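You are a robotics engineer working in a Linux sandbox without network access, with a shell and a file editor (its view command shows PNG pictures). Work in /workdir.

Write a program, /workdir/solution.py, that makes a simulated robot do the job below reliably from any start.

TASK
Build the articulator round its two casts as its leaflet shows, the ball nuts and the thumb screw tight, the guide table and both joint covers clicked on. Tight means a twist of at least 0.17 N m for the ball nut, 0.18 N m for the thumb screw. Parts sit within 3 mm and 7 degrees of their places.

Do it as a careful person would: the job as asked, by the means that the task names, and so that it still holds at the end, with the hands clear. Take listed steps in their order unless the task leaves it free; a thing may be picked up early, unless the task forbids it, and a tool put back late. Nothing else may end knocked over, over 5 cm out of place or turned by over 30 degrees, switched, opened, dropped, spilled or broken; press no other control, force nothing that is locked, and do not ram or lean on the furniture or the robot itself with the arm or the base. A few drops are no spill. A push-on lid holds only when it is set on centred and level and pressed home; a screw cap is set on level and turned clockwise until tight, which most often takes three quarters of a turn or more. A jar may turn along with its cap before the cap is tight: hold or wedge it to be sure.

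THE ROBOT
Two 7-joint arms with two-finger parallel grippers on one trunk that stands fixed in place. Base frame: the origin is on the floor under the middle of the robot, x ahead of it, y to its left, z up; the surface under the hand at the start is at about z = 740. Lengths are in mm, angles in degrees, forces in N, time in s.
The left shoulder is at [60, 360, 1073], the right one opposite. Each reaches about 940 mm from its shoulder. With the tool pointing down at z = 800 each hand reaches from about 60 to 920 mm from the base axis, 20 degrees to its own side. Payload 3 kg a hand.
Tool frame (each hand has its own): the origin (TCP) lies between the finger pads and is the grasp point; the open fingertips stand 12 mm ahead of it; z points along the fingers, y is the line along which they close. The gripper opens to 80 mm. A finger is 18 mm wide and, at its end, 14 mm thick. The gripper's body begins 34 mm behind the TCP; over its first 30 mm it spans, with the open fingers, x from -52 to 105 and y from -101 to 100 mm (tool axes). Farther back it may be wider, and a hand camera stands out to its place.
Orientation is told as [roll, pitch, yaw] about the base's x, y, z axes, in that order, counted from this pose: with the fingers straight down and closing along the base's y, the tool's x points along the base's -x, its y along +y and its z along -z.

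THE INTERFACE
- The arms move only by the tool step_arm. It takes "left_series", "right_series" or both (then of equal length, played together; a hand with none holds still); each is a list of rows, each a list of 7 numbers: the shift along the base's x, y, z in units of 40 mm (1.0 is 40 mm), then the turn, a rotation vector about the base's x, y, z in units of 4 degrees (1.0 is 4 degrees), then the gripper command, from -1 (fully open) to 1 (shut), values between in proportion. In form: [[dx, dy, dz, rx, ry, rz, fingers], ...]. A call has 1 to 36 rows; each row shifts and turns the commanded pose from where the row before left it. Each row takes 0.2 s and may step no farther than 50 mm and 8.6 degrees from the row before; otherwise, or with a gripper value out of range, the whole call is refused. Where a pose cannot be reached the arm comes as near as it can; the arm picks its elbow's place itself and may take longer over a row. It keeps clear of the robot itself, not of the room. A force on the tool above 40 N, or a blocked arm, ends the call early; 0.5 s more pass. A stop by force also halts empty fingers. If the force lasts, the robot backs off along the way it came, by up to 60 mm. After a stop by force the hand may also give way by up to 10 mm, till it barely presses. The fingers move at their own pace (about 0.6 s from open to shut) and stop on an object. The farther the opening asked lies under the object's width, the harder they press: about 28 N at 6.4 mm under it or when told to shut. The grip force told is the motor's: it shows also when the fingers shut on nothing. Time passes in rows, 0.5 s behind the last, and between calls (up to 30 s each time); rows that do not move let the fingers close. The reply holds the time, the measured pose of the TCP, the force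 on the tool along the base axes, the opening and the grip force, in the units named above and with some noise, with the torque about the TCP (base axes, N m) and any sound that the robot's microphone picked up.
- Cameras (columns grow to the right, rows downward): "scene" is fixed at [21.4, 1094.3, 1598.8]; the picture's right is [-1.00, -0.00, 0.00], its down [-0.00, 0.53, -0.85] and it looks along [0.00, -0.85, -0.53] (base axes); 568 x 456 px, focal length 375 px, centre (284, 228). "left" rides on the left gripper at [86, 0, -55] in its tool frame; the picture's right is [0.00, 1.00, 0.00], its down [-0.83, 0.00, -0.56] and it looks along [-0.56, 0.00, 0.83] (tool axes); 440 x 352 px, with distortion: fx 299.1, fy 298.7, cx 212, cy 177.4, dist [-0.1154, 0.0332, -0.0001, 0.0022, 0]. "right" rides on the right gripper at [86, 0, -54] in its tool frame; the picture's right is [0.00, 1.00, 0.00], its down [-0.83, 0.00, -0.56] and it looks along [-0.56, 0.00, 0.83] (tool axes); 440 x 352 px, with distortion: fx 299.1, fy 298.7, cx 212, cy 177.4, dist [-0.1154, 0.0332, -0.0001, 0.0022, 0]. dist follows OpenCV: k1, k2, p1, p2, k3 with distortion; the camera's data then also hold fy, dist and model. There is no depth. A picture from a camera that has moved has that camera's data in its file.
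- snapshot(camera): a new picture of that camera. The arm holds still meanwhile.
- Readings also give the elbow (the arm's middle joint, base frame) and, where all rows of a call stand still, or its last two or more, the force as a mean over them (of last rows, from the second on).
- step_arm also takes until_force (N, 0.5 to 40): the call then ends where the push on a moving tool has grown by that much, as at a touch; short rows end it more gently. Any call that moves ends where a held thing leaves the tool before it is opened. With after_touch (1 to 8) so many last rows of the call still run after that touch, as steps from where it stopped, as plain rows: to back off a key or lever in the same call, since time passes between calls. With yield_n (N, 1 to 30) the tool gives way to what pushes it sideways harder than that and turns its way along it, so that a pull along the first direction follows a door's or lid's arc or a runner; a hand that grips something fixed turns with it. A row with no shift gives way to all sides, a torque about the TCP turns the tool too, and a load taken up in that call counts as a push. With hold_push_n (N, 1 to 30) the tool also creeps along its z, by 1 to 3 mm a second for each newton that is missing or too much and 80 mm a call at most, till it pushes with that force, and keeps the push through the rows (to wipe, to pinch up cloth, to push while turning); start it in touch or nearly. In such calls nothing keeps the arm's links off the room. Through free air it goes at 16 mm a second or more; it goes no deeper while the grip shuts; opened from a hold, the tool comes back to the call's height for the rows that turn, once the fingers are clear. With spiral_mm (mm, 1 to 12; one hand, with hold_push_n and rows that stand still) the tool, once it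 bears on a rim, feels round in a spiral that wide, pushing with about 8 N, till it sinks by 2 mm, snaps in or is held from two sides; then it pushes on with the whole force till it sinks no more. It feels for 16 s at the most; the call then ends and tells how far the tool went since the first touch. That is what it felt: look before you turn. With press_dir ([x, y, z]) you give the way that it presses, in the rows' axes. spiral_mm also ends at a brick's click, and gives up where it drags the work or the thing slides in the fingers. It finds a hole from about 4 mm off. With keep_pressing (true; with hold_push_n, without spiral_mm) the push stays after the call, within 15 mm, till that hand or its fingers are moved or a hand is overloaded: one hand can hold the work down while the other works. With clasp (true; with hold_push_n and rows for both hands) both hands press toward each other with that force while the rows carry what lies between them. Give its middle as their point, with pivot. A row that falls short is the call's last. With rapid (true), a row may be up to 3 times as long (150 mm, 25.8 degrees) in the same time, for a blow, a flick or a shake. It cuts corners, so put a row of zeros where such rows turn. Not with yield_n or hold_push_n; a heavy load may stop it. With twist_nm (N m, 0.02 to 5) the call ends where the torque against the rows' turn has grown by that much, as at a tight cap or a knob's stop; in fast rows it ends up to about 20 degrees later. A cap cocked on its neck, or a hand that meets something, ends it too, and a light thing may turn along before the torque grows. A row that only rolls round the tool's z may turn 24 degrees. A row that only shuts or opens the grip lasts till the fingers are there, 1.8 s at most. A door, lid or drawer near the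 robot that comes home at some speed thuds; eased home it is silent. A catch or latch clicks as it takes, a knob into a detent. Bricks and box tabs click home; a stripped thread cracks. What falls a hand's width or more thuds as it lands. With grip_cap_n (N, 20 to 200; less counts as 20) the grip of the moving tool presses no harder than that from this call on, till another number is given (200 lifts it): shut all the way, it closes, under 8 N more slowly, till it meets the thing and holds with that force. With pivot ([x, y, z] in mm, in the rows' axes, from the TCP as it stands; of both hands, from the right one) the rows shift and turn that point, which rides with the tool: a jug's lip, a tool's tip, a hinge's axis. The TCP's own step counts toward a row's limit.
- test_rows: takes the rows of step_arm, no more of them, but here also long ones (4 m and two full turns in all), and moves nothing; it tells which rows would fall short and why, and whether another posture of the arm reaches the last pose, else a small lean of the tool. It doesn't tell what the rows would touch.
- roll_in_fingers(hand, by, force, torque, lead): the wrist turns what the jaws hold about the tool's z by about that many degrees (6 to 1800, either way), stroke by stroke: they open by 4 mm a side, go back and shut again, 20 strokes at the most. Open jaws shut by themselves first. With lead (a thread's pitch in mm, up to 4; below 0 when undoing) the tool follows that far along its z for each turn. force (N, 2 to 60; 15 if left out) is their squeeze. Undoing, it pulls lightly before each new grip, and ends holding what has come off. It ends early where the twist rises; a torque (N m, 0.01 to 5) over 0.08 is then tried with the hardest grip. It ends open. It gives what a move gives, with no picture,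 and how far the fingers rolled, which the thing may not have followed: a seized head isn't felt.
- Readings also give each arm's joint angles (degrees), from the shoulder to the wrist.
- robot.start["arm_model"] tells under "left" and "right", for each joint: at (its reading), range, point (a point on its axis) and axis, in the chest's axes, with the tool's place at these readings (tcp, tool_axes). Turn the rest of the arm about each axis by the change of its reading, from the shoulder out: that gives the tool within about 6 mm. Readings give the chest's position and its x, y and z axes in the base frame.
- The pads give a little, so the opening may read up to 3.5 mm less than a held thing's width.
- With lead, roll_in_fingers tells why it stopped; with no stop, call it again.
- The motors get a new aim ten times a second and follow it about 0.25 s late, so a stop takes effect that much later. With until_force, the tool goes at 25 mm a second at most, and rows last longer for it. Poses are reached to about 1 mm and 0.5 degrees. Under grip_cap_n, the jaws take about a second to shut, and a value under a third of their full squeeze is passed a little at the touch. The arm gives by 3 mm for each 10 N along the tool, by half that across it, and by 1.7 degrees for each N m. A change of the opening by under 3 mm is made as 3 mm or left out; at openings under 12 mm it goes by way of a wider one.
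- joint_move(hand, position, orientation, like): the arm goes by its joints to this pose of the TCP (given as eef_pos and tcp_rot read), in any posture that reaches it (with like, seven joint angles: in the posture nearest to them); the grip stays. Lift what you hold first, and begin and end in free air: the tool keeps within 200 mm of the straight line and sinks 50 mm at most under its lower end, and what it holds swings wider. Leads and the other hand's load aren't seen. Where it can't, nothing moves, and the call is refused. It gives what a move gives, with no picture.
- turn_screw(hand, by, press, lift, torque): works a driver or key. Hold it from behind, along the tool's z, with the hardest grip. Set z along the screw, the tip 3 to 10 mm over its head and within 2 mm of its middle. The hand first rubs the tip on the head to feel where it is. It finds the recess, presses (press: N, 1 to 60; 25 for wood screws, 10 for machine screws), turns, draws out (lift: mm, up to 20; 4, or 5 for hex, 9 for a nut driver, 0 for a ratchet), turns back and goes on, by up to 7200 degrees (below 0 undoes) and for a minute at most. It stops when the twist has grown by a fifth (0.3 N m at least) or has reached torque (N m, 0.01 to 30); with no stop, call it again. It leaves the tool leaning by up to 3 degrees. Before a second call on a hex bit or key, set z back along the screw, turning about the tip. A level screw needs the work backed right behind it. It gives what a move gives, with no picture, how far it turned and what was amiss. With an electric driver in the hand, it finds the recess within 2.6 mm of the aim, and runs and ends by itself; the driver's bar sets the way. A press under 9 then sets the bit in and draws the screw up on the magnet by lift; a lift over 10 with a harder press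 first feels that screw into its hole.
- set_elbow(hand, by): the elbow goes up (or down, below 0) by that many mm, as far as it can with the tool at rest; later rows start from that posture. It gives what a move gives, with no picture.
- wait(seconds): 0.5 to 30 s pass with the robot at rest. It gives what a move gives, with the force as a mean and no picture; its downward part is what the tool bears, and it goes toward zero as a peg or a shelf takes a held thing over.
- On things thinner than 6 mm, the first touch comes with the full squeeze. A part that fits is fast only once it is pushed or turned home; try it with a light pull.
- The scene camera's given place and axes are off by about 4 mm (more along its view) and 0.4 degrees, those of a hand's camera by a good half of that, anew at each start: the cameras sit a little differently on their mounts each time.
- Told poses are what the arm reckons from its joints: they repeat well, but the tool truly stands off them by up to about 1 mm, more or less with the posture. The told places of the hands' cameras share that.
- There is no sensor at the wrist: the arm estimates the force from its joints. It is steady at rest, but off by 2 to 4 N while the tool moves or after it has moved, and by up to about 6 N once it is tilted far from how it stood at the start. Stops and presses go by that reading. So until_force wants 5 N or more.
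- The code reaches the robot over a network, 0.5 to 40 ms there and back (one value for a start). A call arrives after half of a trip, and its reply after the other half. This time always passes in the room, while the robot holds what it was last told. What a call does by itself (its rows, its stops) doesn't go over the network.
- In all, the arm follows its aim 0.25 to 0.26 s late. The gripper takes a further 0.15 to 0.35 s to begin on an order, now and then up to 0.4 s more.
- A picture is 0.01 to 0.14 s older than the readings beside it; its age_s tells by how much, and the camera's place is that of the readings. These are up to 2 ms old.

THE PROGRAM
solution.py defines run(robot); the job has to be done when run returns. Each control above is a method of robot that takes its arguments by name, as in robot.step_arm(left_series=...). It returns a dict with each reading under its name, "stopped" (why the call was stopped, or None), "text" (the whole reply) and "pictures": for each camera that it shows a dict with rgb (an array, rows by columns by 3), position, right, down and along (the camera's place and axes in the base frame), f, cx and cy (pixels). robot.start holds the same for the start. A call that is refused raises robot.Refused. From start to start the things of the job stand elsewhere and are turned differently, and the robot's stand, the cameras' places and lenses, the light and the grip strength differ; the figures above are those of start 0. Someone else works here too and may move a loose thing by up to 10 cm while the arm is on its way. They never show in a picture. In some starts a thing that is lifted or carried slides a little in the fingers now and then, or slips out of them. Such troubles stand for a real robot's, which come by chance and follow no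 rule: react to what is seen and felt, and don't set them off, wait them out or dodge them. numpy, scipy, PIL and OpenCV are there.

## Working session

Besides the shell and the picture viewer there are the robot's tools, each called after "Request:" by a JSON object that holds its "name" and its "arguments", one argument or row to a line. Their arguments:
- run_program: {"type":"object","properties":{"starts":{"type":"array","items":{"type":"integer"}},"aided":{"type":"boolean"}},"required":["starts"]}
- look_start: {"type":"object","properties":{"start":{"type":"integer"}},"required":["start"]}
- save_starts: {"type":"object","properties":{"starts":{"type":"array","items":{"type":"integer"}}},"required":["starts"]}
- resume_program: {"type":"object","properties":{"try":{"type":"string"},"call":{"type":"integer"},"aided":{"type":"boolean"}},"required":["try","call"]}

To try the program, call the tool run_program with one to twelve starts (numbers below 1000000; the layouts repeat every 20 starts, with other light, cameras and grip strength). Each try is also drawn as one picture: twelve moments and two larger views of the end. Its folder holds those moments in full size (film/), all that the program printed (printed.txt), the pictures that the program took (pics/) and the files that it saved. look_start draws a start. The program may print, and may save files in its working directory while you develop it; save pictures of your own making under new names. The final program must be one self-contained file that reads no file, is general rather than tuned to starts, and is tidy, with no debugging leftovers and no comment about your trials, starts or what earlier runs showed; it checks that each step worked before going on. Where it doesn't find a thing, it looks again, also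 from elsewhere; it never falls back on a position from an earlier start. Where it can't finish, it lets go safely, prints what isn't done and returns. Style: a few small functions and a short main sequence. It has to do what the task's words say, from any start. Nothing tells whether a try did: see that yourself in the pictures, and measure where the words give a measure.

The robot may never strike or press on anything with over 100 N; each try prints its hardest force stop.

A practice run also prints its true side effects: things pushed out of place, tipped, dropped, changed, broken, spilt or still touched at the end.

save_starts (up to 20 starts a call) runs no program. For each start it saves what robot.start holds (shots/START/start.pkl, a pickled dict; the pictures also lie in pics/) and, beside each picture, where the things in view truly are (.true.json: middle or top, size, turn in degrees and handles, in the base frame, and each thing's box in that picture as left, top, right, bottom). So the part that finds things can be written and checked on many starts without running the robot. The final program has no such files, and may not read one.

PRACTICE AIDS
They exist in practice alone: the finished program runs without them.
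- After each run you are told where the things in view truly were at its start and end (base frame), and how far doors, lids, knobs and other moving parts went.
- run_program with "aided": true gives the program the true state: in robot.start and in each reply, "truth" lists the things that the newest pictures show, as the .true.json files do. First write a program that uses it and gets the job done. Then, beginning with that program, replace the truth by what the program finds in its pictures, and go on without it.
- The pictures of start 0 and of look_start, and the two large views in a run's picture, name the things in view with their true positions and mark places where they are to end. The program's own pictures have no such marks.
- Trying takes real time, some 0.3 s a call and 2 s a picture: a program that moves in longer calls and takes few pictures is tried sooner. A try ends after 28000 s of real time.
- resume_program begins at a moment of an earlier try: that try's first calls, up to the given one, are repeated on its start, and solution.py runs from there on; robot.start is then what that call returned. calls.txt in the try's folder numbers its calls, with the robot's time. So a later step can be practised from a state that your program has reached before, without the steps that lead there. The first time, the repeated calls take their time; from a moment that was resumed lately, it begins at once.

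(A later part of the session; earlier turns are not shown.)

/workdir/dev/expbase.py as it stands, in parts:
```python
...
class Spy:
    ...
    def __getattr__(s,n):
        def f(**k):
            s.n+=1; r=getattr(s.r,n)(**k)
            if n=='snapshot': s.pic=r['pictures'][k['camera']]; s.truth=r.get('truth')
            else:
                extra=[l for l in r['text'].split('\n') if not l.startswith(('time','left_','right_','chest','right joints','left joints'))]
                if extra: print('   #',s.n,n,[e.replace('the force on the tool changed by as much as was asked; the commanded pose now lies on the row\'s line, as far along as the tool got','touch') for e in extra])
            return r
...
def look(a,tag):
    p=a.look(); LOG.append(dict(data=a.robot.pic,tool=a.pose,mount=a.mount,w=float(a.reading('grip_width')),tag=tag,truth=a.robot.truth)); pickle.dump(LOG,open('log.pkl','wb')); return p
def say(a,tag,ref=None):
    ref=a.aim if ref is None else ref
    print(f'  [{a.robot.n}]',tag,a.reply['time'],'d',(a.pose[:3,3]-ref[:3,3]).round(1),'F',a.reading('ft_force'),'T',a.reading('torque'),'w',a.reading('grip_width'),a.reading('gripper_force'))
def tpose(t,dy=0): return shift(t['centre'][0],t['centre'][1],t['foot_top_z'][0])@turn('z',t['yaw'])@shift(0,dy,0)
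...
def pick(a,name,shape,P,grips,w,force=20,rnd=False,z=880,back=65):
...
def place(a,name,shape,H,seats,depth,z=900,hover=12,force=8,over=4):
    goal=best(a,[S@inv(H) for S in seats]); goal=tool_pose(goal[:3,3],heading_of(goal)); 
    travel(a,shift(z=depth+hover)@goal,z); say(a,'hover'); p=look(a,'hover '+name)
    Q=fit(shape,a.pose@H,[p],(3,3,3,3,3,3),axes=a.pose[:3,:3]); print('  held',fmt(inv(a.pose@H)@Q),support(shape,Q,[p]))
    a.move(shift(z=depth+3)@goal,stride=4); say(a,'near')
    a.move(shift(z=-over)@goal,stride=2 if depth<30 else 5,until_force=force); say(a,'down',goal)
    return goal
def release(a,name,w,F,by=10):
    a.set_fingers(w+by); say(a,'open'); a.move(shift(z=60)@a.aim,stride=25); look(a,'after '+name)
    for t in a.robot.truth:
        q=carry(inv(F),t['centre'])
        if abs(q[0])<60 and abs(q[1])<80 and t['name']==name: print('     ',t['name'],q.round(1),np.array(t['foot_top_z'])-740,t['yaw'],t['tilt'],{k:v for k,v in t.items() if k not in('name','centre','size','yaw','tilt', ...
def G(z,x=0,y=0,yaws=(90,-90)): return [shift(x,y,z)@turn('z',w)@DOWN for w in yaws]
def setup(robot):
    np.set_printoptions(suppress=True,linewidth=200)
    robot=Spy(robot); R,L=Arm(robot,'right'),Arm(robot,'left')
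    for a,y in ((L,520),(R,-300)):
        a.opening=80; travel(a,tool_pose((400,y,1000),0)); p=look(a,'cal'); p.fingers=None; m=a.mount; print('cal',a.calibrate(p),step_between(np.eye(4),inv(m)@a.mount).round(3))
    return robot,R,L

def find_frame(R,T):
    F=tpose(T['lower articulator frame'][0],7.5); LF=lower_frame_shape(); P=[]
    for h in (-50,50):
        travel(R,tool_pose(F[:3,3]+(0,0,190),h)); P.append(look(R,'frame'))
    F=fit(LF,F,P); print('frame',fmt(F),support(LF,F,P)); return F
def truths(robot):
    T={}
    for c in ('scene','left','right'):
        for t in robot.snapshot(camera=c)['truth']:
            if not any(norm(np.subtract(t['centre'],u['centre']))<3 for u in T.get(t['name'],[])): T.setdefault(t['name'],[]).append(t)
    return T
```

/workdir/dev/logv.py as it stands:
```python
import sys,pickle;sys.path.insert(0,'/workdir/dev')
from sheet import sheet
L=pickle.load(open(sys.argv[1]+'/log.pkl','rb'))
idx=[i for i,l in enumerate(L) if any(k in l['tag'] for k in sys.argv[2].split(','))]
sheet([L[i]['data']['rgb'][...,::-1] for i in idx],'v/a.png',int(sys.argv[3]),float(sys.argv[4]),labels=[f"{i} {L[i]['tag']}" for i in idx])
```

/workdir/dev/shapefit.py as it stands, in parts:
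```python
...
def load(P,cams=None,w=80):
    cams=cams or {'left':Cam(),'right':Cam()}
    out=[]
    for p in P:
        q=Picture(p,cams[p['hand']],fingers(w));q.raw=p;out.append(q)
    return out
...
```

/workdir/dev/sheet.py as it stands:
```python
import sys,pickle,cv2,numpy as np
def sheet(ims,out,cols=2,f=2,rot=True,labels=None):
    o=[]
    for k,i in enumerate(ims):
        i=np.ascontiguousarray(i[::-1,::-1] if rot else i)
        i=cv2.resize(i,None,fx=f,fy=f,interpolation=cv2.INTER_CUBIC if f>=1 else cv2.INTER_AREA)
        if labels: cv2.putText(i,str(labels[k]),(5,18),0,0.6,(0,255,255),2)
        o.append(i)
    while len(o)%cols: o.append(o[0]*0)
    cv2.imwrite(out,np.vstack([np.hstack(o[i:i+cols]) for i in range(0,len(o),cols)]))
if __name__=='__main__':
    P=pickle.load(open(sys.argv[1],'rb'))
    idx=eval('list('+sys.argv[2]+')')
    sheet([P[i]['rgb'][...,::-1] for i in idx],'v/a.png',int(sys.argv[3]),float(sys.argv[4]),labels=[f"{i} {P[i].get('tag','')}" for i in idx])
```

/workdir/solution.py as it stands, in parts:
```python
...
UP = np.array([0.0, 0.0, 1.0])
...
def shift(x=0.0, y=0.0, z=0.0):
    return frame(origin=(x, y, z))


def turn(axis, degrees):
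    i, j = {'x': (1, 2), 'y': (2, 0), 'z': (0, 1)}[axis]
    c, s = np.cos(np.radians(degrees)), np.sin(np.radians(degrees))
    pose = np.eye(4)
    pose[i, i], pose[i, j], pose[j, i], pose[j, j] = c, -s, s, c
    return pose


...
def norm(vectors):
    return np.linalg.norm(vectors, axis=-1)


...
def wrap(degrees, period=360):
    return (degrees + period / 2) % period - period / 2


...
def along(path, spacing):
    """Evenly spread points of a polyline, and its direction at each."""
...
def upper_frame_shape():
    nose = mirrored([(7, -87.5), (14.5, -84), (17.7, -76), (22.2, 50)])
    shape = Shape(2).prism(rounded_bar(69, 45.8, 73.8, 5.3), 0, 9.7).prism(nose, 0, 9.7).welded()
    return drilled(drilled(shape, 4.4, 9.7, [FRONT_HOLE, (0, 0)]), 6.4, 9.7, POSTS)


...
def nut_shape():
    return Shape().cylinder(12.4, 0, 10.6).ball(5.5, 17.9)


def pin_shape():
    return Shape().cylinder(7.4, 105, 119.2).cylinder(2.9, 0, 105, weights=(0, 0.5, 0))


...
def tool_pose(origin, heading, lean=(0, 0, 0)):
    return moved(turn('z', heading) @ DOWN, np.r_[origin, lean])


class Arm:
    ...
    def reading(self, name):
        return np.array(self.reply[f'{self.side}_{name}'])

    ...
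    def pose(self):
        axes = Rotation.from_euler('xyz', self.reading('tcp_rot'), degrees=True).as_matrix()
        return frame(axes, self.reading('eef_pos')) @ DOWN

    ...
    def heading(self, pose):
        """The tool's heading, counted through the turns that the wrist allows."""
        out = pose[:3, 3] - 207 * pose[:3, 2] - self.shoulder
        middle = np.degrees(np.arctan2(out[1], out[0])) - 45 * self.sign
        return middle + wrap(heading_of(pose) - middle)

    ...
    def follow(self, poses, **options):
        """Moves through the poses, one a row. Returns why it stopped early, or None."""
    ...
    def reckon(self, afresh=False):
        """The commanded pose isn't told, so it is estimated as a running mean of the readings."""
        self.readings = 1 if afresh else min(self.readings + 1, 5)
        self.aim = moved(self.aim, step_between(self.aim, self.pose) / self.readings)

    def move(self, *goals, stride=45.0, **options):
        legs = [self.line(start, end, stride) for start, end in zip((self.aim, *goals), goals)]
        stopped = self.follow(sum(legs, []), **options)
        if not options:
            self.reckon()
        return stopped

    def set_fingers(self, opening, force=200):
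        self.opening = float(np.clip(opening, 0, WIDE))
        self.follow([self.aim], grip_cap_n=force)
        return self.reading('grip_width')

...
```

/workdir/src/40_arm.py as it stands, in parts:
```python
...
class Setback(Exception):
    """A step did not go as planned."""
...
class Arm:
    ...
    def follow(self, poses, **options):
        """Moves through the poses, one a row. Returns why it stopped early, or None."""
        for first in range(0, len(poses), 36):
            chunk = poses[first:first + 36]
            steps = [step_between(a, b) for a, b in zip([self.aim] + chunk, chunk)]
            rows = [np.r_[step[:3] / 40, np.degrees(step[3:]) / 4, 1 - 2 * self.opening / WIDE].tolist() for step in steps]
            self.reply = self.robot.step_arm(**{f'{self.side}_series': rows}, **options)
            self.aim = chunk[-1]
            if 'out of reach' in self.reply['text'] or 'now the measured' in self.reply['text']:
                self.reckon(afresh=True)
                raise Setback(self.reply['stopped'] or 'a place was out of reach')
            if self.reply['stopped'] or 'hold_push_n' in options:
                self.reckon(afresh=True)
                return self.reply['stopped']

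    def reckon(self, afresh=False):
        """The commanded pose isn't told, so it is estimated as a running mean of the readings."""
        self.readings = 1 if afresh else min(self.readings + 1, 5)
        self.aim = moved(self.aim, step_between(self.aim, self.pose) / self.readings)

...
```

Request:
{"name": "resume_program", "arguments": {
  "try": "017_start4",
  "call": 167,
  "aided": true
}}

```text
start 4: the program ran to its end; ended at 418 s after 52 calls; force stops 0; side effects: ar nut1 is still touched; ar bar is still touched; picture: runs/018_start4/film.png
truly, at the start (base frame, mm): lower articulator frame middle [581.0, -52.0, 791.0], turned -94.0 degrees; articulator pillar middle [680.0, -227.0, 799.0], turned -94.0 degrees; articulator pillar middle [677.0, -277.0, 799.0], turned -94.0 degrees; articulator crossbar middle [661.0, 125.0, 745.0], turned -87.0 degrees; lower mounting plate middle [727.0, -106.0, 747.0], turned -133.0 degrees; mounted lower cast middle [585.0, -194.0, 757.0], turned -74.0 degrees; wax bite record middle [430.0, 10.0, 744.0], turned 138.0 degrees; mounted upper cast middle [571.0, -293.0, 759.0], turned -97.0 degrees; upper mounting plate middle [481.0, -297.0, 745.0], turned -141.0 degrees; upper articulator frame middle [541.0, 161.0, 745.0], turned -90.0 degrees; incisal pin middle [673.0, -325.0, 804.0], turned -94.0 degrees; ball nut middle [281.0, 144.0, 752.0], turned 43.0 degrees; ball nut middle [437.0, -89.0, 752.0], turned -42.0 degrees; incisal guide table middle [692.0, 188.0, 749.0], turned -126.0 degrees; thumb screw middle [768.0, 130.0, 758.0], turned -33.0 degrees; joint cover middle [403.0, 123.0, 747.0], turned 119.0 degrees
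truly, at the end (base frame, mm): lower articulator frame middle [648.0, -25.0, 791.0], turned -143.0 degrees; articulator pillar middle [644.0, -112.0, 790.0], turned -117.0 degrees; articulator pillar middle [732.0, -46.0, 790.0], turned -178.0 degrees; articulator crossbar middle [688.0, -79.0, 828.0], turned -143.0 degrees; lower mounting plate middle [652.0, -31.0, 764.0], turned -143.0 degrees; mounted lower cast middle [652.0, -31.0, 783.0], turned -143.0 degrees; wax bite record middle [652.0, -31.0, 801.0], turned -144.0 degrees; mounted upper cast middle [652.0, -31.0, 822.0], turned -143.0 degrees; upper mounting plate middle [653.0, -31.0, 840.0], turned -143.0 degrees; upper articulator frame middle [541.0, 161.0, 745.0], turned -90.0 degrees; ball nut middle [281.0, 144.0, 752.0], turned 43.0 degrees; ball nut middle [644.0, -112.0, 845.0], turned -78.0 degrees; incisal guide table middle [609.0, 27.0, 758.0], turned 165.0 degrees; thumb screw middle [768.0, 130.0, 758.0], turned -33.0 degrees; joint cover middle [403.0, 123.0, 747.0], turned 119.0 degrees; joint cover middle [477.0, -161.0, 747.0], turned 93.0 degrees
back hd 50.9 nut -21.0 fr -94.0 [-0.8  1.2 -0.1] 0.09
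back hd 55.1 nut -21.0 fr -94.0 [ 0.1  2.3 -0.1] -0.07
back hd 59.1 nut -21.0 fr -94.0 [ 0.4  1.7 -1.1] -0.16
free hd 55.0 nut -21.0 fr -94.0 [-0.3  1.4 -0.8] -0.08
free hd 50.9 nut -21.0 fr -94.0 [-0.1  1.6 -1.5] 0.0
free hd 47.0 nut -21.0 fr -94.0 [-0.4  1.3 -1.7] -0.03
shut hd 47.1 nut -21.0 fr -94.0 [ 0.4  2.1 -1.6] -0.09
turn hd 44.8 nut -23.0 fr -95.0 [-0.7  1.  -1.6] 0.27
turn hd 41.8 nut -25.0 fr -95.0 [-2.  -0.5 -1.3] 0.29
turn hd 38.7 nut -28.0 fr -96.0 [-4.3 -3.7 -0.4] 0.26
turn hd 35.5 nut -31.0 fr -99.0 [-2.2 -1.8 -1. ] 0.11
turn hd 32.5 nut -33.0 fr -101.0 [-3.4 -2.4 -1.2] 0.17
turn hd 29.6 nut -36.0 fr -104.0 [-2.2  0.7 -1.3] 0.22
turn hd 26.2 nut -40.0 fr -107.0 [-3.2  1.8 -1.7] 0.13
turn hd 23.4 nut -43.0 fr -110.0 [-2.4  0.7 -0.5] -0.04
turn hd 20.6 nut -45.0 fr -113.0 [-2.8 -1.4 -1. ] 0.24
turn hd 17.5 nut -48.0 fr -115.0 [-2.9  0.9 -0.8] 0.28
push hd 14.1 nut -51.0 fr -116.0 [-8.2 -2.6 23.9] 0.65
push hd 10.5 nut -54.0 fr -119.0 [-9.2 -3.9 25.3] 0.75
push hd 6.1 nut -59.0 fr -123.0 [-7.2 -0.9 23.7] 0.52
push hd 2.0 nut -63.0 fr -127.0 [-8.  -1.6 23.4] 0.67
push hd -2.3 nut -67.0 fr -132.0 [-5.9  0.9 23.9] 0.23
push hd -6.1 nut -71.0 fr -135.0 [-5.3 -0.3 24.3] 0.56
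push hd -10.3 nut -75.0 fr -139.0 [-4.7  0.5 23.9] 0.39
push hd -14.1 nut -78.0 fr -143.0 [-5.1  0.7 25.4] 0.33
```

```bash
cd /workdir
tail -2 runs/018_start4/calls.txt
cat > dev/exp7.py <<'E'
def run(robot):
    np.set_printoptions(suppress=True,linewidth=200)
    robot=Spy(robot); R,L=Arm(robot,'right'),Arm(robot,'left')
    def st(tag):
        look(R,tag); t=[t for t in robot.truth if t['name']=='ball nut' and t['centre'][2]>800]; f=[t for t in robot.truth if 'crossbar' in t['name']]
        print(tag,f'{R.reply["time"]} hd {R.heading(R.pose):.1f} nut {t and t[0]["yaw"]} fr {f and f[0]["yaw"]}',R.reading('ft_force'),R.reading('torque')[2])
    R.set_fingers(36); R.reckon(True); P=shift(z=1.5)@R.aim; R.move(tool_pose(P[:3,3],170)); st('back')
    L.opening=45; g=tool_pose((609,27,773),-90,np.radians((-30,0,0)))
    L.move(g@shift(z=-150),g@shift(z=-40),g); L.set_fingers(0); say(L,'hold')
    for k in range(3): R.follow([R.aim@turn('z',2*i) for i in range(1,6)],twist_nm=0.12); st('free')
    R.set_fingers(0); st('shut')
    for k in range(8): R.follow([R.aim@turn('z',i) for i in range(1,4)]); st('turn')
    for k in range(8): R.follow([R.aim@turn('z',3*i) for i in range(1,6)]); st('turn')
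E
cat src/[1-4]*.py dev/expbase.py dev/exp7.py > solution.py
```

```text
218 417.6 s step_arm
219 417.6 s snapshot
```

Request:
{"name": "resume_program", "arguments": {
  "try": "018_start4",
  "call": 218,
  "aided": true
}}

```text
start 4: the program crashed; ended at 419 s after 3 calls; force stops 1, the hardest at 50 N; side effects: ar bar is still touched; picture: runs/019_start4/film.png
truly, at the start (base frame, mm): lower articulator frame middle [581.0, -52.0, 791.0], turned -94.0 degrees; articulator pillar middle [680.0, -227.0, 799.0], turned -94.0 degrees; articulator pillar middle [677.0, -277.0, 799.0], turned -94.0 degrees; articulator crossbar middle [661.0, 125.0, 745.0], turned -87.0 degrees; lower mounting plate middle [727.0, -106.0, 747.0], turned -133.0 degrees; mounted lower cast middle [585.0, -194.0, 757.0], turned -74.0 degrees; wax bite record middle [430.0, 10.0, 744.0], turned 138.0 degrees; mounted upper cast middle [571.0, -293.0, 759.0], turned -97.0 degrees; upper mounting plate middle [481.0, -297.0, 745.0], turned -141.0 degrees; upper articulator frame middle [541.0, 161.0, 745.0], turned -90.0 degrees; incisal pin middle [673.0, -325.0, 804.0], turned -94.0 degrees; ball nut middle [281.0, 144.0, 752.0], turned 43.0 degrees; ball nut middle [437.0, -89.0, 752.0], turned -42.0 degrees; incisal guide table middle [692.0, 188.0, 749.0], turned -126.0 degrees; thumb screw middle [768.0, 130.0, 758.0], turned -33.0 degrees; joint cover middle [403.0, 123.0, 747.0], turned 119.0 degrees
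truly, at the end (base frame, mm): lower articulator frame middle [648.0, -25.0, 791.0], turned -143.0 degrees; articulator pillar middle [644.0, -112.0, 790.0], turned -117.0 degrees; articulator pillar middle [732.0, -46.0, 790.0], turned -178.0 degrees; articulator crossbar middle [688.0, -79.0, 828.0], turned -143.0 degrees; lower mounting plate middle [653.0, -31.0, 764.0], turned -143.0 degrees; mounted lower cast middle [652.0, -31.0, 783.0], turned -143.0 degrees; wax bite record middle [653.0, -31.0, 801.0], turned -144.0 degrees; mounted upper cast middle [653.0, -31.0, 821.0], turned -143.0 degrees; upper mounting plate middle [653.0, -31.0, 840.0], turned -144.0 degrees; upper articulator frame middle [541.0, 161.0, 745.0], turned -90.0 degrees; ball nut middle [281.0, 144.0, 752.0], turned 43.0 degrees; ball nut middle [644.0, -111.0, 845.0], turned -77.0 degrees; incisal guide table middle [609.0, 27.0, 758.0], turned 165.0 degrees; thumb screw middle [768.0, 130.0, 758.0], turned -33.0 degrees; joint cover middle [403.0, 123.0, 747.0], turned 119.0 degrees; joint cover middle [477.0, -161.0, 747.0], turned 93.0 degrees
   # 3 step_arm ['stops so far: 1, the hardest at 50 N', 'stopped in row 1 (right hand): the force on the tool passed its limit at 50 N (the readings are from after the stop); the commanded pose is now the measured one']
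Traceback (most recent call last):
  File "solution.py", line 646, in run
    R.set_fingers(36); R.reckon(True); P=shift(z=1.5)@R.aim; R.move(tool_pose(P[:3,3],170)); st('back')
    ~~~~~~~~~~~~~^^^^
  File "solution.py", line 562, in set_fingers
    self.follow([self.aim], grip_cap_n=force)
    ~~~~~~~~~~~^^^^^^^^^^^^^^^^^^^^^^^^^^^^^^
  File "solution.py", line 543, in follow
    raise Setback(self.reply['stopped'] or 'a place was out of reach')
<run_path>.Setback: stopped in row 1 (right hand): the force on the tool passed its limit at 50 N (the readings are from after the stop); the commanded pose is now the measured one
```

```bash
cd /workdir && sed -i 's/    R.set_fingers(36); R.reckon(True);/    R.follow([R.aim]*4,hold_push_n=2); say(R,"relaxed"); R.set_fingers(36); R.reckon(True);/' dev/exp7.py && cat src/[1-4]*.py dev/expbase.py dev/exp7.py > solution.py
```

```text
(no output)
```

Request:
{"name": "resume_program", "arguments": {
  "try": "018_start4",
  "call": 218,
  "aided": true
}}

```text
start 4: the program crashed; ended at 435 s after 9 calls; force stops 0; side effects: ar bar is still touched; ar cast low is still touched; ar plate high is still touched; picture: runs/020_start4/film.png
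truly, at the start (base frame, mm): lower articulator frame middle [581.0, -52.0, 791.0], turned -94.0 degrees; articulator pillar middle [680.0, -227.0, 799.0], turned -94.0 degrees; articulator pillar middle [677.0, -277.0, 799.0], turned -94.0 degrees; articulator crossbar middle [661.0, 125.0, 745.0], turned -87.0 degrees; lower mounting plate middle [727.0, -106.0, 747.0], turned -133.0 degrees; mounted lower cast middle [585.0, -194.0, 757.0], turned -74.0 degrees; wax bite record middle [430.0, 10.0, 744.0], turned 138.0 degrees; mounted upper cast middle [571.0, -293.0, 759.0], turned -97.0 degrees; upper mounting plate middle [481.0, -297.0, 745.0], turned -141.0 degrees; upper articulator frame middle [541.0, 161.0, 745.0], turned -90.0 degrees; incisal pin middle [673.0, -325.0, 804.0], turned -94.0 degrees; ball nut middle [281.0, 144.0, 752.0], turned 43.0 degrees; ball nut middle [437.0, -89.0, 752.0], turned -42.0 degrees; incisal guide table middle [692.0, 188.0, 749.0], turned -126.0 degrees; thumb screw middle [768.0, 130.0, 758.0], turned -33.0 degrees; joint cover middle [403.0, 123.0, 747.0], turned 119.0 degrees
truly, at the end (base frame, mm): lower articulator frame middle [634.0, -1.0, 791.0], turned -163.0 degrees; articulator pillar middle [602.0, -82.0, 790.0], turned -136.0 degrees; articulator pillar middle [707.0, -49.0, 790.0], turned 163.0 degrees; articulator crossbar middle [654.0, -66.0, 828.0], turned -162.0 degrees; lower mounting plate middle [637.0, -8.0, 764.0], turned -162.0 degrees; mounted lower cast middle [637.0, -9.0, 783.0], turned -162.0 degrees; mounted upper cast middle [638.0, -10.0, 822.0], turned -164.0 degrees; upper mounting plate middle [638.0, -12.0, 840.0], turned -164.0 degrees; upper articulator frame middle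 [541.0, 161.0, 745.0], turned -90.0 degrees; ball nut middle [281.0, 144.0, 752.0], turned 43.0 degrees; ball nut middle [602.0, -82.0, 845.0], turned -97.0 degrees; thumb screw middle [768.0, 130.0, 758.0], turned -33.0 degrees; joint cover middle [403.0, 123.0, 747.0], turned 119.0 degrees; joint cover middle [477.0, -161.0, 747.0], turned 93.0 degrees; pillar rack middle [677.0, -277.0, 763.0], turned -94.0 degrees; articulator leaflet middle [881.0, -40.0, 873.0], turned -90.0 degrees
  [3] relaxed 419.8 d [0. 0. 0.] F [0.9 0.1 0.7] T [ 0.33  0.12 -0.09] w 79.4 0.2
back 427.1 hd 170.0 nut -97.0 fr -162.0 [ 1.3 -2.2 -1.6] -0.21
  [8] hold 434.1 d [3.4 2.6 6.6] F [-2.4 10.1 18.4] T [-0.76 -0.24 -0.09] w 0.0 26.1
   # 9 step_arm ['stopped in row 3 (right hand): the torque grew by the amount asked; the commanded pose is now the measured one']
Traceback (most recent call last):
  File "solution.py", line 649, in run
    for k in range(3): R.follow([R.aim@turn('z',2*i) for i in range(1,6)],twist_nm=0.12); st('free')
                       ~~~~~~~~^^^^^^^^^^^^^^^^^^^^^^^^^^^^^^^^^^^^^^^^^^^^^^^^^^^^^^^^^
  File "solution.py", line 543, in follow
    raise Setback(self.reply['stopped'] or 'a place was out of reach')
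<run_path>.Setback: stopped in row 3 (right hand): the torque grew by the amount asked; the commanded pose is now the measured one
```

```bash
cd /workdir && python - <<'E'
s=open('/workdir/src/40_arm.py').read()
a=s.index("            if 'out of reach' in"); b=s.index("    def reckon(")
s=s[:a]+'''            stopped = self.reply['stopped'] or 'out of reach' in self.reply['text'] and 'a place was out of reach'
            if stopped or 'hold_push_n' in options:
                self.reckon(afresh=True)
                if stopped and 'asked' not in stopped:
                    raise Setback(stopped)
                return stopped

'''+s[b:]
open('/workdir/src/40_arm.py','w').write(s)
E
sed -i 's/    R.follow(\[R.aim\]\*4,hold_push_n=2)/    R.opening=0; R.follow([R.aim]*4,hold_push_n=2)/; s/P=shift(z=1.5)@R.aim; R.move(/P=shift(z=2.5)@R.aim; R.move(P,/; s/twist_nm=0.12/twist_nm=0.2/' dev/exp7.py && cat src/[1-4]*.py dev/expbase.py dev/exp7.py > solution.py
```

```text
(no output)
```

Request:
{"name": "resume_program", "arguments": {
  "try": "018_start4",
  "call": 218,
  "aided": true
}}

```text
start 4: the program ran to its end; ended at 463 s after 48 calls; force stops 0; side effects: ar nut1 is still touched; ar bar is still touched; ar table is still touched; picture: runs/021_start4/film.png
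truly, at the start (base frame, mm): lower articulator frame middle [581.0, -52.0, 791.0], turned -94.0 degrees; articulator pillar middle [680.0, -227.0, 799.0], turned -94.0 degrees; articulator pillar middle [677.0, -277.0, 799.0], turned -94.0 degrees; articulator crossbar middle [661.0, 125.0, 745.0], turned -87.0 degrees; lower mounting plate middle [727.0, -106.0, 747.0], turned -133.0 degrees; mounted lower cast middle [585.0, -194.0, 757.0], turned -74.0 degrees; wax bite record middle [430.0, 10.0, 744.0], turned 138.0 degrees; mounted upper cast middle [571.0, -293.0, 759.0], turned -97.0 degrees; upper mounting plate middle [481.0, -297.0, 745.0], turned -141.0 degrees; upper articulator frame middle [541.0, 161.0, 745.0], turned -90.0 degrees; incisal pin middle [673.0, -325.0, 804.0], turned -94.0 degrees; ball nut middle [281.0, 144.0, 752.0], turned 43.0 degrees; ball nut middle [437.0, -89.0, 752.0], turned -42.0 degrees; incisal guide table middle [692.0, 188.0, 749.0], turned -126.0 degrees; thumb screw middle [768.0, 130.0, 758.0], turned -33.0 degrees; joint cover middle [403.0, 123.0, 747.0], turned 119.0 degrees
truly, at the end (base frame, mm): lower articulator frame middle [647.0, -26.0, 791.0], turned -145.0 degrees; articulator pillar middle [641.0, -114.0, 790.0], turned -119.0 degrees; articulator pillar middle [731.0, -50.0, 790.0], turned -179.0 degrees; articulator crossbar middle [686.0, -82.0, 828.0], turned -145.0 degrees; lower mounting plate middle [651.0, -33.0, 764.0], turned -145.0 degrees; mounted lower cast middle [651.0, -33.0, 783.0], turned -144.0 degrees; wax bite record middle [651.0, -33.0, 801.0], turned -145.0 degrees; mounted upper cast middle [651.0, -33.0, 821.0], turned -144.0 degrees; upper mounting plate middle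 [652.0, -33.0, 840.0], turned -145.0 degrees; upper articulator frame middle [541.0, 161.0, 745.0], turned -90.0 degrees; ball nut middle [281.0, 144.0, 752.0], turned 43.0 degrees; ball nut middle [641.0, -113.0, 845.0], turned -157.0 degrees; thumb screw middle [768.0, 130.0, 758.0], turned -33.0 degrees; joint cover middle [403.0, 123.0, 747.0], turned 119.0 degrees; joint cover middle [477.0, -161.0, 747.0], turned 93.0 degrees; pillar rack middle [677.0, -277.0, 763.0], turned -94.0 degrees
  [3] relaxed 419.0 d [0. 0. 0.] F [3.4 4.9 1.5] T [ 0.23  0.18 -0.11] w 22.9 32.1
back 427.2 hd 169.9 nut -80.0 fr -144.0 [-0.5 -0.1 -0.3] 0.05
  [8] hold 434.4 d [ 0.8 -0.4 -0.1] F [ 0.3 -1.6  1.1] T [ 0.1   0.2  -0.04] w 28.4 32.9
free 435.9 hd 159.9 nut -79.0 fr -144.0 [ 0.6  1.2 -1.3] 0.01
free 437.5 hd 150.2 nut -79.0 fr -144.0 [ 0.6  1.1 -1.7] -0.01
free 439.1 hd 140.2 nut -79.0 fr -144.0 [ 0.   0.5 -0.9] -0.13
shut 440.3 hd 140.2 nut -79.0 fr -144.0 [0.4 2.5 0.1] -0.09
turn 441.5 hd 137.2 nut -79.0 fr -144.0 [-0.6  2.9 -0.3] 0.04
turn 442.7 hd 134.4 nut -80.0 fr -144.0 [ 0.4  1.4 -0.2] -0.04
turn 443.9 hd 131.2 nut -80.0 fr -144.0 [ 0.6  0.7 -0.2] 0.07
turn 445.0 hd 128.1 nut -80.0 fr -144.0 [-1.4 -1.3 -0.4] -0.05
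turn 446.2 hd 125.1 nut -79.0 fr -144.0 [-0.1 -0.1 -1. ] 0.13
turn 447.4 hd 122.7 nut -80.0 fr -145.0 [-1.7 -0.2 -1.1] 0.33
turn 448.6 hd 120.1 nut -81.0 fr -145.0 [-3.6 -0.4  0.8] 0.44
turn 449.8 hd 117.0 nut -84.0 fr -145.0 [-2.4 -1.   0.9] 0.43
turn 451.4 hd 101.1 nut -86.0 fr -145.0 [-2.  -0.8  0.1] 0.0
turn 453.0 hd 86.4 nut -93.0 fr -145.0 [-3.9 -2.  -0.9] 0.17
turn 454.6 hd 71.2 nut -99.0 fr -145.0 [-5.  -0.1  1.2] 0.15
turn 456.2 hd 57.1 nut -99.0 fr -144.0 [-3.9  1.6 -0.5] 0.57
turn 457.8 hd 41.8 nut -113.0 fr -144.0 [-6.2  0.5  0.9] 0.15
turn 459.4 hd 26.5 nut -128.0 fr -144.0 [-5.3  2.1 -0.6] 0.33
turn 460.9 hd 11.8 nut -143.0 fr -144.0 [-5.6 -1.2  1.8] 0.31
turn 462.5 hd -3.4 nut -157.0 fr -145.0 [-2.4  1.6 -1.4] 0.14
```

```bash
cd /workdir && sed -n 163,167p runs/017_start4/calls.txt; cat > dev/exp7.py <<'E'
def run(robot):
    np.set_printoptions(suppress=True,linewidth=200)
    robot=Spy(robot); R,L=Arm(robot,'right'),Arm(robot,'left'); R.opening=38
    def st(tag):
        look(R,tag); t=[t for t in robot.truth if t['name']=='ball nut' and t['centre'][2]>800]; f=[t for t in robot.truth if 'crossbar' in t['name']]
        print(tag,f'{R.reply["time"]} hd {R.heading(R.pose):.1f} z {R.pose[2,3]} nut {t and (t[0]["yaw"],t[0]["foot_top_z"][0])} fr {f and f[0]["yaw"]}',R.reading('ft_force'),R.reading('grip_width'))
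    P=R.pose[:3,3].copy(); P[2]=849
    L.opening=45; g=tool_pose((515,-48,773),0,np.radians((0,-25,0)))
    L.move(g@shift(z=-180),g@shift(z=-40),g); L.set_fingers(0); say(L,'hold')
    for s in range(5):
        R.set_fingers(36); R.move(tool_pose(P,190)); R.set_fingers(0); st('shut'); T=[]
        for k in range(18): R.follow([R.aim@turn('z',15)@shift(z=.04)]); T.append(int(100*R.reading('torque')[2]))
        print(T,np.mean(T).round(1)); st('end')
E
cat src/[1-4]*.py dev/expbase.py dev/exp7.py > solution.py; sed -i 's/R.follow(\[R.aim@turn(.z.,15)@shift(z=.04)\])/R.follow([R.aim@turn("z",7.5),R.aim@turn("z",15)@shift(z=.04)])/' solution.py
```

```text
163 283.2 s roll_in_fingers
164 283.2 s snapshot
165 333.2 s roll_in_fingers
166 333.3 s snapshot
167 391.2 s roll_in_fingers
```

Request:
{"name": "resume_program", "arguments": {
  "try": "017_start4",
  "call": 165,
  "aided": true
}}

```text
start 4: the program crashed; ended at 447 s after 92 calls; force stops 0; side effects: ar nut1 is still touched; ar table is still touched; picture: runs/022_start4/film.png
truly, at the start (base frame, mm): lower articulator frame middle [581.0, -52.0, 791.0], turned -94.0 degrees; articulator pillar middle [680.0, -227.0, 799.0], turned -94.0 degrees; articulator pillar middle [677.0, -277.0, 799.0], turned -94.0 degrees; articulator crossbar middle [661.0, 125.0, 745.0], turned -87.0 degrees; lower mounting plate middle [727.0, -106.0, 747.0], turned -133.0 degrees; mounted lower cast middle [585.0, -194.0, 757.0], turned -74.0 degrees; wax bite record middle [430.0, 10.0, 744.0], turned 138.0 degrees; mounted upper cast middle [571.0, -293.0, 759.0], turned -97.0 degrees; upper mounting plate middle [481.0, -297.0, 745.0], turned -141.0 degrees; upper articulator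 frame middle [541.0, 161.0, 745.0], turned -90.0 degrees; incisal pin middle [673.0, -325.0, 804.0], turned -94.0 degrees; ball nut middle [281.0, 144.0, 752.0], turned 43.0 degrees; ball nut middle [437.0, -89.0, 752.0], turned -42.0 degrees; incisal guide table middle [692.0, 188.0, 749.0], turned -126.0 degrees; thumb screw middle [768.0, 130.0, 758.0], turned -33.0 degrees; joint cover middle [403.0, 123.0, 747.0], turned 119.0 degrees
truly, at the end (base frame, mm): lower articulator frame middle [574.0, -52.0, 793.0], turned -96.0 degrees; articulator pillar middle [635.0, -114.0, 796.0], turned -70.0 degrees; articulator pillar middle [647.0, -5.0, 793.0], turned -131.0 degrees; articulator crossbar middle [640.0, -58.0, 832.0], turned -96.0 degrees; mounted lower cast middle [581.0, -52.0, 785.0], turned -96.0 degrees; wax bite record middle [579.0, -51.0, 803.0], turned -97.0 degrees; mounted upper cast middle [578.0, -51.0, 824.0], turned -95.0 degrees; upper mounting plate middle [578.0, -50.0, 842.0], turned -95.0 degrees; upper articulator frame middle [541.0, 161.0, 745.0], turned -90.0 degrees; ball nut middle [281.0, 144.0, 752.0], turned 43.0 degrees; ball nut middle [633.0, -112.0, 851.0], turned -37.0 degrees; thumb screw middle [768.0, 130.0, 758.0], turned -33.0 degrees; joint cover middle [403.0, 123.0, 747.0], turned 119.0 degrees; joint cover middle [477.0, -161.0, 747.0], turned 93.0 degrees; pillar rack middle [677.0, -277.0, 763.0], turned -94.0 degrees; screw rack middle [730.0, 60.0, 753.0], turned -90.0 degrees
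  [4] hold 340.3 d [0.1 0.  0.5] F [-2.  -0.9  1.4] T [ 0.1  -0.07  0.29] w 28.2 33.2
shut 351.2 hd 190.2 z 847.1 nut (-132.0, 834.0) fr -94.0 [-0.5 -0.4 -0.4] 24.0
[-3, -10, 3, -6, -28, 12, -14, -17, 0, -1, 12, 9, -6, -13, 12, 2, 4, -6] -2.8
end 368.2 hd -80.3 z 846.4 nut (-43.0, 834.0) fr -94.0 [ 0.5 -1.  -0.1] 24.0
shut 377.9 hd 189.9 z 846.8 nut (-44.0, 834.0) fr -94.0 [-0.9 -0.1 -0.4] 24.0
[-11, 0, -5, -3, -7, 2, 4, 4, -2, -11, 13, -5, -16, -1, -9, -3, -1, -10] -3.4
end 395.6 hd -80.1 z 847.1 nut (46.0, 834.0) fr -94.0 [ 0.1 -1.1 -1.6] 24.0
shut 406.2 hd 189.7 z 847.2 nut (44.0, 833.0) fr -94.0 [-0.1 -1.  -0.3] 23.8
[-8, 9, -3, 32, 33, -1, 34, 55, 19, -6, 35, 15, -22, 40, 11, -5, 39, 38] 17.5
end 423.3 hd -79.9 z 846.6 nut (-34.0, 833.0) fr -95.0 [-2.1 -1.5 -0.2] 24.2
shut 433.1 hd 189.8 z 846.9 nut (-34.0, 833.0) fr -95.0 [ 2. -1. -1.] 24.2
   # 92 step_arm ['stopped in row 2 (right hand): the held thing left the tool; the commanded pose is now the measured one']
Traceback (most recent call last):
  File "solution.py", line 651, in run
    for k in range(18): R.follow([R.aim@turn("z",7.5),R.aim@turn("z",15)@shift(z=.04)]); T.append(int(100*R.reading('torque')[2]))
                        ~~~~~~~~^^^^^^^^^^^^^^^^^^^^^^^^^^^^^^^^^^^^^^^^^^^^^^^^^^^^^^^
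  File "solution.py", line 545, in follow
    raise Setback(stopped)
<run_path>.Setback: stopped in row 2 (right hand): the held thing left the tool; the commanded pose is now the measured one
```

```bash
cd /workdir
cat > dev/exp8.py <<'E'
def twist(a,name,total=1880):
    def st(tag):
        look(a,tag); t=[t for t in a.robot.truth if t['name']==name and norm(t['centre']-a.pose[:3,3])<30]; f={t['name'][-9:]:t['yaw'] for t in a.robot.truth if 'lower art' in t['name'] or 'upper' in t['name']}
        print(tag,f'{a.reply["time"]} hd {a.heading(a.pose):.0f} z {a.pose[2,3]} {t and (t[0]["yaw"],t[0]["foot_top_z"][0])}',*f.values(),'Fz',a.reading('ft_force')[2],'T',a.reading('torque')[2])
        return [t['yaw'] for t in a.robot.truth if 'lower art' in t['name']][0]
    P=a.pose[:3,3].copy(); out=P-a.shoulder; mid=np.degrees(np.arctan2(out[1],out[0]))-45*a.sign; hi,lo=mid+135,mid-135; done=0
    def roll(by):
        n=int(np.ceil(abs(by)/23)); return [a.aim@turn('z',by*k/n) for k in range(1,n+1)]
    def again():
        w=a.reading('grip_width'); a.set_fingers(w+10); a.follow([tool_pose(P-UP*done/360,a.heading(a.aim))]); a.follow(roll(a.heading(a.aim)-hi)); a.set_fingers(0)
    f0=st('start')
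    while done<total:
        by=min(a.heading(a.aim)-lo,total-done)
        a.follow([a.aim@shift(z=1.5)]); s=a.follow(roll(by),twist_nm=.4); done+=by; f0=st(f'long {done:.0f}')
        if s: break
        if a.heading(a.aim)-lo<60: again()
    hits=0
    for k in range(30):
        if a.heading(a.aim)-lo<10: again()
        h=a.heading(a.pose); s=a.follow([a.aim]+[a.aim@turn('z',8*i) for i in range(1,4)],hold_push_n=12,twist_nm=.3); done+=h-a.heading(a.pose); f=st(f'short {done:.0f} {bool(s)}')
        hits+=bool(s)
        if abs(wrap(f-f0))>4 or hits>=3: break
def run(robot):
    np.set_printoptions(suppress=True,linewidth=200)
    spy=Spy(robot); R=Arm(spy,'right'); R.opening=0
    twist(R,'ball nut'); R.set_fingers(36); R.move(shift(z=60)@R.aim)
    robot.start.update({k:v for k,v in R.reply.items()}); robot.start['pictures']={}
    robot,R,L=setup(robot); T=truths(robot); F=find_frame(R,T)
    S=lambda x,y,z,ys=(0,):[F@shift(x,y,z)@turn('z',w) for w in ys]
    allw=range(0,360,15); R0=R
    for name,k,shape,gr,w,seats,depth,rnd in [
      ('ball nut',0,nut_shape(),G(14.5,yaws=(0,)),25,(-55,60,98.6,allw),4,1),
      ('upper articulator frame',0,upper_frame_shape(),G(13.5,y=18),42,(0,0,104.4),13,0),
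      ('incisal pin',0,pin_shape(),G(114,yaws=(0,)),15,(0,-72,27,allw),88,1)]:
        P=tpose(sorted(T[name],key=lambda t:-t['centre'][1])[k],6.5*('frame' in name))
        H,g=pick(R,name,shape,P,gr,w,200,rnd,z=920)
        goal=place(R,name,shape,H,S(*seats),depth,z=980 if 'pin' in name else 920)
        if 'nut' in name: twist(R,name)
        release(R,name,w,F)
        if 'nut' in name: F=find_frame(R,truths(robot))
    print(F[:3,3])
E
cat src/[1-4]*.py dev/expbase.py dev/exp8.py | sed "s/for e in extra\])/for e in extra if 'torque grew' not in e])/" > solution.py
```

```text
(no output)
```

Request:
{"name": "resume_program", "arguments": {
  "try": "016_start4",
  "call": 153,
  "aided": true
}}

```text
start 4: the program ran to its end; ended at 480 s after 195 calls; force stops 0; side effects: none; picture: runs/023_start4/film.png
truly, at the start (base frame, mm): lower articulator frame middle [581.0, -52.0, 791.0], turned -94.0 degrees; articulator pillar middle [680.0, -227.0, 799.0], turned -94.0 degrees; articulator pillar middle [677.0, -277.0, 799.0], turned -94.0 degrees; articulator crossbar middle [661.0, 125.0, 745.0], turned -87.0 degrees; lower mounting plate middle [727.0, -106.0, 747.0], turned -133.0 degrees; mounted lower cast middle [585.0, -194.0, 757.0], turned -74.0 degrees; wax bite record middle [430.0, 10.0, 744.0], turned 138.0 degrees; mounted upper cast middle [571.0, -293.0, 759.0], turned -97.0 degrees; upper mounting plate middle [481.0, -297.0, 745.0], turned -141.0 degrees; upper articulator frame middle [541.0, 161.0, 745.0], turned -90.0 degrees; incisal pin middle [673.0, -325.0, 804.0], turned -94.0 degrees; ball nut middle [281.0, 144.0, 752.0], turned 43.0 degrees; ball nut middle [437.0, -89.0, 752.0], turned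 -42.0 degrees; incisal guide table middle [692.0, 188.0, 749.0], turned -126.0 degrees; thumb screw middle [768.0, 130.0, 758.0], turned -33.0 degrees; joint cover middle [403.0, 123.0, 747.0], turned 119.0 degrees
truly, at the end (base frame, mm): lower articulator frame middle [593.0, -31.0, 791.0], turned -118.0 degrees; articulator pillar middle [626.0, -112.0, 790.0], turned -93.0 degrees; articulator pillar middle [679.0, -14.0, 790.0], turned -153.0 degrees; articulator crossbar middle [653.0, -63.0, 828.0], turned -118.0 degrees; lower mounting plate middle [599.0, -35.0, 764.0], turned -119.0 degrees; mounted lower cast middle [598.0, -34.0, 783.0], turned -122.0 degrees; wax bite record middle [597.0, -34.0, 801.0], turned -123.0 degrees; mounted upper cast middle [597.0, -34.0, 821.0], turned -123.0 degrees; upper mounting plate middle [597.0, -34.0, 840.0], turned -123.0 degrees; upper articulator frame middle [594.0, -32.0, 850.0], turned -118.0 degrees; incisal pin middle [536.0, -2.0, 827.0], turned -77.0 degrees; ball nut middle [627.0, -111.0, 845.0], turned 142.0 degrees; incisal guide table middle [536.0, -1.0, 758.0], turned -170.0 degrees; thumb screw middle [768.0, 130.0, 758.0], turned -33.0 degrees; joint cover middle [403.0, 123.0, 747.0], turned 119.0 degrees; joint cover middle [477.0, -161.0, 747.0], turned 93.0 degrees
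 -0.06
long 1880 416.7 hd 23 z 848.0 (-27.0, 833.0) -90.0 -107.0 -107.0 Fz 1.3 T 0.03
short 1904 False 418.1 hd -1 z 847.9 (-51.0, 833.0) -90.0 -107.0 -107.0 Fz 11.9 T -0.01
short 1928 False 419.6 hd -25 z 847.8 (-75.0, 833.0) -90.0 -107.0 -107.0 Fz 12.1 T -0.04
short 1952 False 420.9 hd -49 z 847.7 (-100.0, 833.0) -90.0 -107.0 -107.0 Fz 12.6 T -0.08
short 1977 False 428.9 hd 188 z 837.3 [] -90.0 -121.0 -121.0 Fz 10.8 T 0.07
  [89] open 430.9 d [0.1 0.2 0.2] F [ 0.   0.4 -1.2] T [0.07 0.01 0.01] w 35.0 0.2
frame [598.81 -33.99 740.  ] yaw -117.9 tilt 0.0 0.41866446132046004
PICK upper articulator frame
  seen [546.44 160.98 740.  ] yaw -89.9 tilt 0.0 0.7370300124896065
  [101] at grip 449.1 d [-0.6 -0.  -1.2] F [ 0.1 -0.3  0.3] T [ 0.3   0.09 -0.03] w 62.0 0.1
  [103] closed 450.8 d [-0.6 -0.  -1.2] F [-0.3 -0.3  0.6] T [ 0.25  0.2  -0.12] w 42.0 32.9
  closed [546.11 161.24 740.  ] yaw -89.9 tilt 0.0 0.48444913531495337 in hand [-0.3   0.37  1.56] yaw -0.1 tilt 0.2
  [105] hover 454.6 d [-0.1 -0.4 -0.6] F [ 0.1  0.9 -1.1] T [0.15 0.14 0.03] w 42.0 33.5
  held [ 0.33  0.92 -0.83] yaw 0.2 tilt 0.6 0.5833978151642466
  [107] near 456.2 d [-0.6 -0.2 -0.8] F [ 0.3  1.1 -1.4] T [0.11 0.04 0.08] w 42.0 33.0
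   # 108 step_arm ['stopped in row 11 (right hand): touch']
  [108] down 458.9 d [-0.1 -0.1  0.5] F [ 0.6  0.3 -2.4] T [0.17 0.05 0.1 ] w 42.0 33.1
  [109] open 459.9 d [0.  0.  0.2] F [ 0.4  0.3 -0.1] T [0.18 0.03 0.1 ] w 51.9 0.0
      upper articulator frame [  0.5  -5.2 110. ] [104. 115.] -118.0 0 {}
PICK incisal pin
  seen [ 671.63 -323.3   744.  ] yaw 0.0 tilt 0.0 0.5827955419032184
  [114] at grip 466.2 d [-0.2  0.4  0.1] F [-0.7 -0.1  0.3] T [ 0.07 -0.17  0.08] w 35.0 0.1
  [116] closed 467.4 d [-0.2  0.3  0.3] F [-0.7 -0.2  0.3] T [ 0.04 -0.19  0.05] w 14.3 33.6
  closed [ 671.55 -323.37  744.  ] yaw 0.0 tilt 0.0 0.3204183104804025 in hand [ 0.35 -0.27 -0.3 ] yaw -0.0 tilt 0.1
  [118] hover 471.0 d [-0.4  0.2 -0.1] F [ 0.2 -1.2 -2.9] T [ 0.23 -0.14  0.06] w 14.3 33.0
  held [ 0.81 -2.12  1.35] yaw -0.0 tilt 1.8 0.6710568988595554
  [120] near 472.6 d [-0.2 -0.1  0.2] F [ 0.3  0.5 -1.6] T [ 0.02 -0.12  0.03] w 14.3 32.9
   # 121 step_arm ['stopped in row 21 (right hand): touch']
  [121] down 477.4 d [ 0.2 -0.3 -0.1] F [-0.2  0.6  1.4] T [ 0.15 -0.2   0.09] w 14.3 33.0
  [122] open 478.5 d [0. 0. 0.] F [-0.4  0.5  1. ] T [ 0.16 -0.19  0.09] w 25.3 0.1
      incisal pin [  1.1 -70.5  87. ] [ 27. 147.] -77.0 0 {}
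[598.81335705 -33.98736688 740.0006249 ]
```

```bash
cd /workdir; cat $(ls -d runs/* | tail -1)/printed.txt | grep "^long\|^short\|^start" | cut -c1-130 | head -64
```

```text
start 229.0 hd 27 z 852.6 (-15.0, 839.0) -90.0 -93.0 -94.0 Fz -0.7 T -0.1
long 93 231.4 hd -67 z 852.3 (-109.0, 838.0) -90.0 -94.0 -94.0 Fz 3.0 T -0.02
long 363 241.1 hd -67 z 850.9 (-19.0, 838.0) -90.0 -94.0 -95.0 Fz 0.0 T -0.14
long 633 250.4 hd -67 z 850.9 (70.0, 837.0) -90.0 -94.0 -94.0 Fz 2.7 T 0.16
long 903 259.9 hd -67 z 849.7 (160.0, 836.0) -90.0 -94.0 -94.0 Fz 2.8 T -0.1
long 1173 270.3 hd -67 z 849.3 (-110.0, 835.0) -90.0 -94.0 -94.0 Fz 2.3 T -0.16
long 1443 280.4 hd -67 z 848.4 (-20.0, 835.0) -90.0 -94.0 -94.0 Fz 2.5 T -0.03
long 1713 290.5 hd -68 z 847.9 (69.0, 834.0) -90.0 -94.0 -94.0 Fz 2.7 T -0.12
long 1880 299.2 hd 37 z 847.9 (-98.0, 833.0) -90.0 -94.0 -94.0 Fz 3.6 T -0.06
short 1904 False 300.6 hd 12 z 847.8 (-122.0, 833.0) -90.0 -94.0 -94.0 Fz 13.1 T -0.05
short 1928 False 301.9 hd -12 z 847.6 (-146.0, 833.0) -90.0 -94.0 -94.0 Fz 10.9 T -0.02
short 1952 False 303.4 hd -36 z 847.4 (-170.0, 833.0) -90.0 -94.0 -94.0 Fz 13.7 T -0.13
short 1976 False 304.8 hd -60 z 847.2 (166.0, 833.0) -90.0 -94.0 -94.0 Fz 12.2 T -0.12
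short 2000 False 312.6 hd 179 z 822.3 [] -90.0 -107.0 -107.0 Fz 0.2 T 0.12
start 345.6 hd 13 z 852.7 (55.0, 839.0) -90.0 -107.0 -107.0 Fz 6.4 T 0.19
long 72 347.7 hd -58 z 852.5 (-16.0, 838.0) -90.0 -107.0 -107.0 Fz 9.8 T 0.01
long 342 358.6 hd -59 z 852.3 (73.0, 838.0) -90.0 -107.0 -107.0 Fz 0.2 T -0.09
long 612 368.5 hd -59 z 851.1 (163.0, 837.0) -90.0 -107.0 -107.0 Fz 1.1 T -0.07
long 882 378.0 hd -59 z 851.0 (-107.0, 836.0) -90.0 -107.0 -107.0 Fz 1.5 T -0.07
long 1152 387.4 hd -59 z 850.0 (-18.0, 835.0) -90.0 -107.0 -107.0 Fz 2.4 T -0.15
long 1422 397.9 hd -58 z 849.0 (72.0, 835.0) -90.0 -107.0 -107.0 Fz -0.2 T -0.06
long 1692 407.4 hd -59 z 848.2 (162.0, 834.0) -90.0 -107.0 -107.0 Fz -1.1 T -0.06
long 1880 416.7 hd 23 z 848.0 (-27.0, 833.0) -90.0 -107.0 -107.0 Fz 1.3 T 0.03
short 1904 False 418.1 hd -1 z 847.9 (-51.0, 833.0) -90.0 -107.0 -107.0 Fz 11.9 T -0.01
short 1928 False 419.6 hd -25 z 847.8 (-75.0, 833.0) -90.0 -107.0 -107.0 Fz 12.1 T -0.04
short 1952 False 420.9 hd -49 z 847.7 (-100.0, 833.0) -90.0 -107.0 -107.0 Fz 12.6 T -0.08
short 1977 False 428.9 hd 188 z 837.3 [] -90.0 -121.0 -121.0 Fz 10.8 T 0.07
```

```bash
cd /workdir && python dev/logv.py runs/023_start4 "short 1976,short 2000,short 1952,short 1977,after ball" 3 1; python - <<'E'
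import pickle,numpy as np
L=pickle.load(open('/workdir/runs/023_start4/log.pkl','rb'))
for l in L:
    if 'short' in l['tag'] or '1880' in l['tag']: print(l['tag'],l['tool'][:3,3],l['tool'][:3,2].round(3),l['w'],[(t['centre'],t['tilt']) for t in l['truth'] if 'lower art' in t['name']])
E
grep "#" runs/023_start4/printed.txt | head -5; sed -n 208,218p runs/023_start4/calls.txt
```

```text
long 1880 [ 642.5 -111.2  847.9] [ 0.002 -0.003 -1.   ] 24.2 [([579.0, -52.0, 791.0], 0)]
short 1904 False [ 642.7 -111.4  847.8] [ 0.006 -0.002 -1.   ] 24.2 [([579.0, -52.0, 791.0], 0)]
short 1928 False [ 642.6 -111.6  847.6] [ 0.009 -0.002 -1.   ] 24.2 [([579.0, -52.0, 791.0], 0)]
short 1952 False [ 642.7 -111.7  847.4] [ 0.007  0.001 -1.   ] 24.2 [([580.0, -52.0, 791.0], 0)]
short 1976 False [ 642.6 -111.7  847.2] [ 0.007  0.002 -1.   ] 24.2 [([580.0, -52.0, 791.0], 0)]
short 2000 False [ 642.  -110.5  822.3] [ 0.002 -0.002 -1.   ] 0.0 [([554.0, -42.0, 791.0], 0)]
long 1880 [633.7  -8.8 848. ] [ 0.002  0.001 -1.   ] 24.2 [([554.0, -42.0, 791.0], 0)]
short 1904 False [633.7  -8.9 847.9] [ 0.005 -0.    -1.   ] 24.2 [([554.0, -42.0, 791.0], 0)]
short 1928 False [633.7  -8.9 847.8] [ 0.003  0.002 -1.   ] 24.2 [([554.0, -42.0, 791.0], 0)]
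short 1952 False [633.8  -9.1 847.7] [-0.001  0.006 -1.   ] 24.2 [([554.0, -42.0, 791.0], 0)]
short 1977 False [637.4  -9.8 837.3] [ 0.007 -0.001 -1.   ] 0.0 [([593.0, -31.0, 791.0], 0)]
   # 108 step_arm ['stopped in row 11 (right hand): touch']
   # 121 step_arm ['stopped in row 21 (right hand): touch']
208 299.2 s snapshot
209 300.6 s step_arm
210 300.6 s snapshot
211 301.9 s step_arm
212 302.0 s snapshot
213 303.4 s step_arm
214 303.4 s snapshot
215 304.8 s step_arm
216 304.8 s snapshot
217 306.2 s step_arm
218 306.9 s step_arm
```

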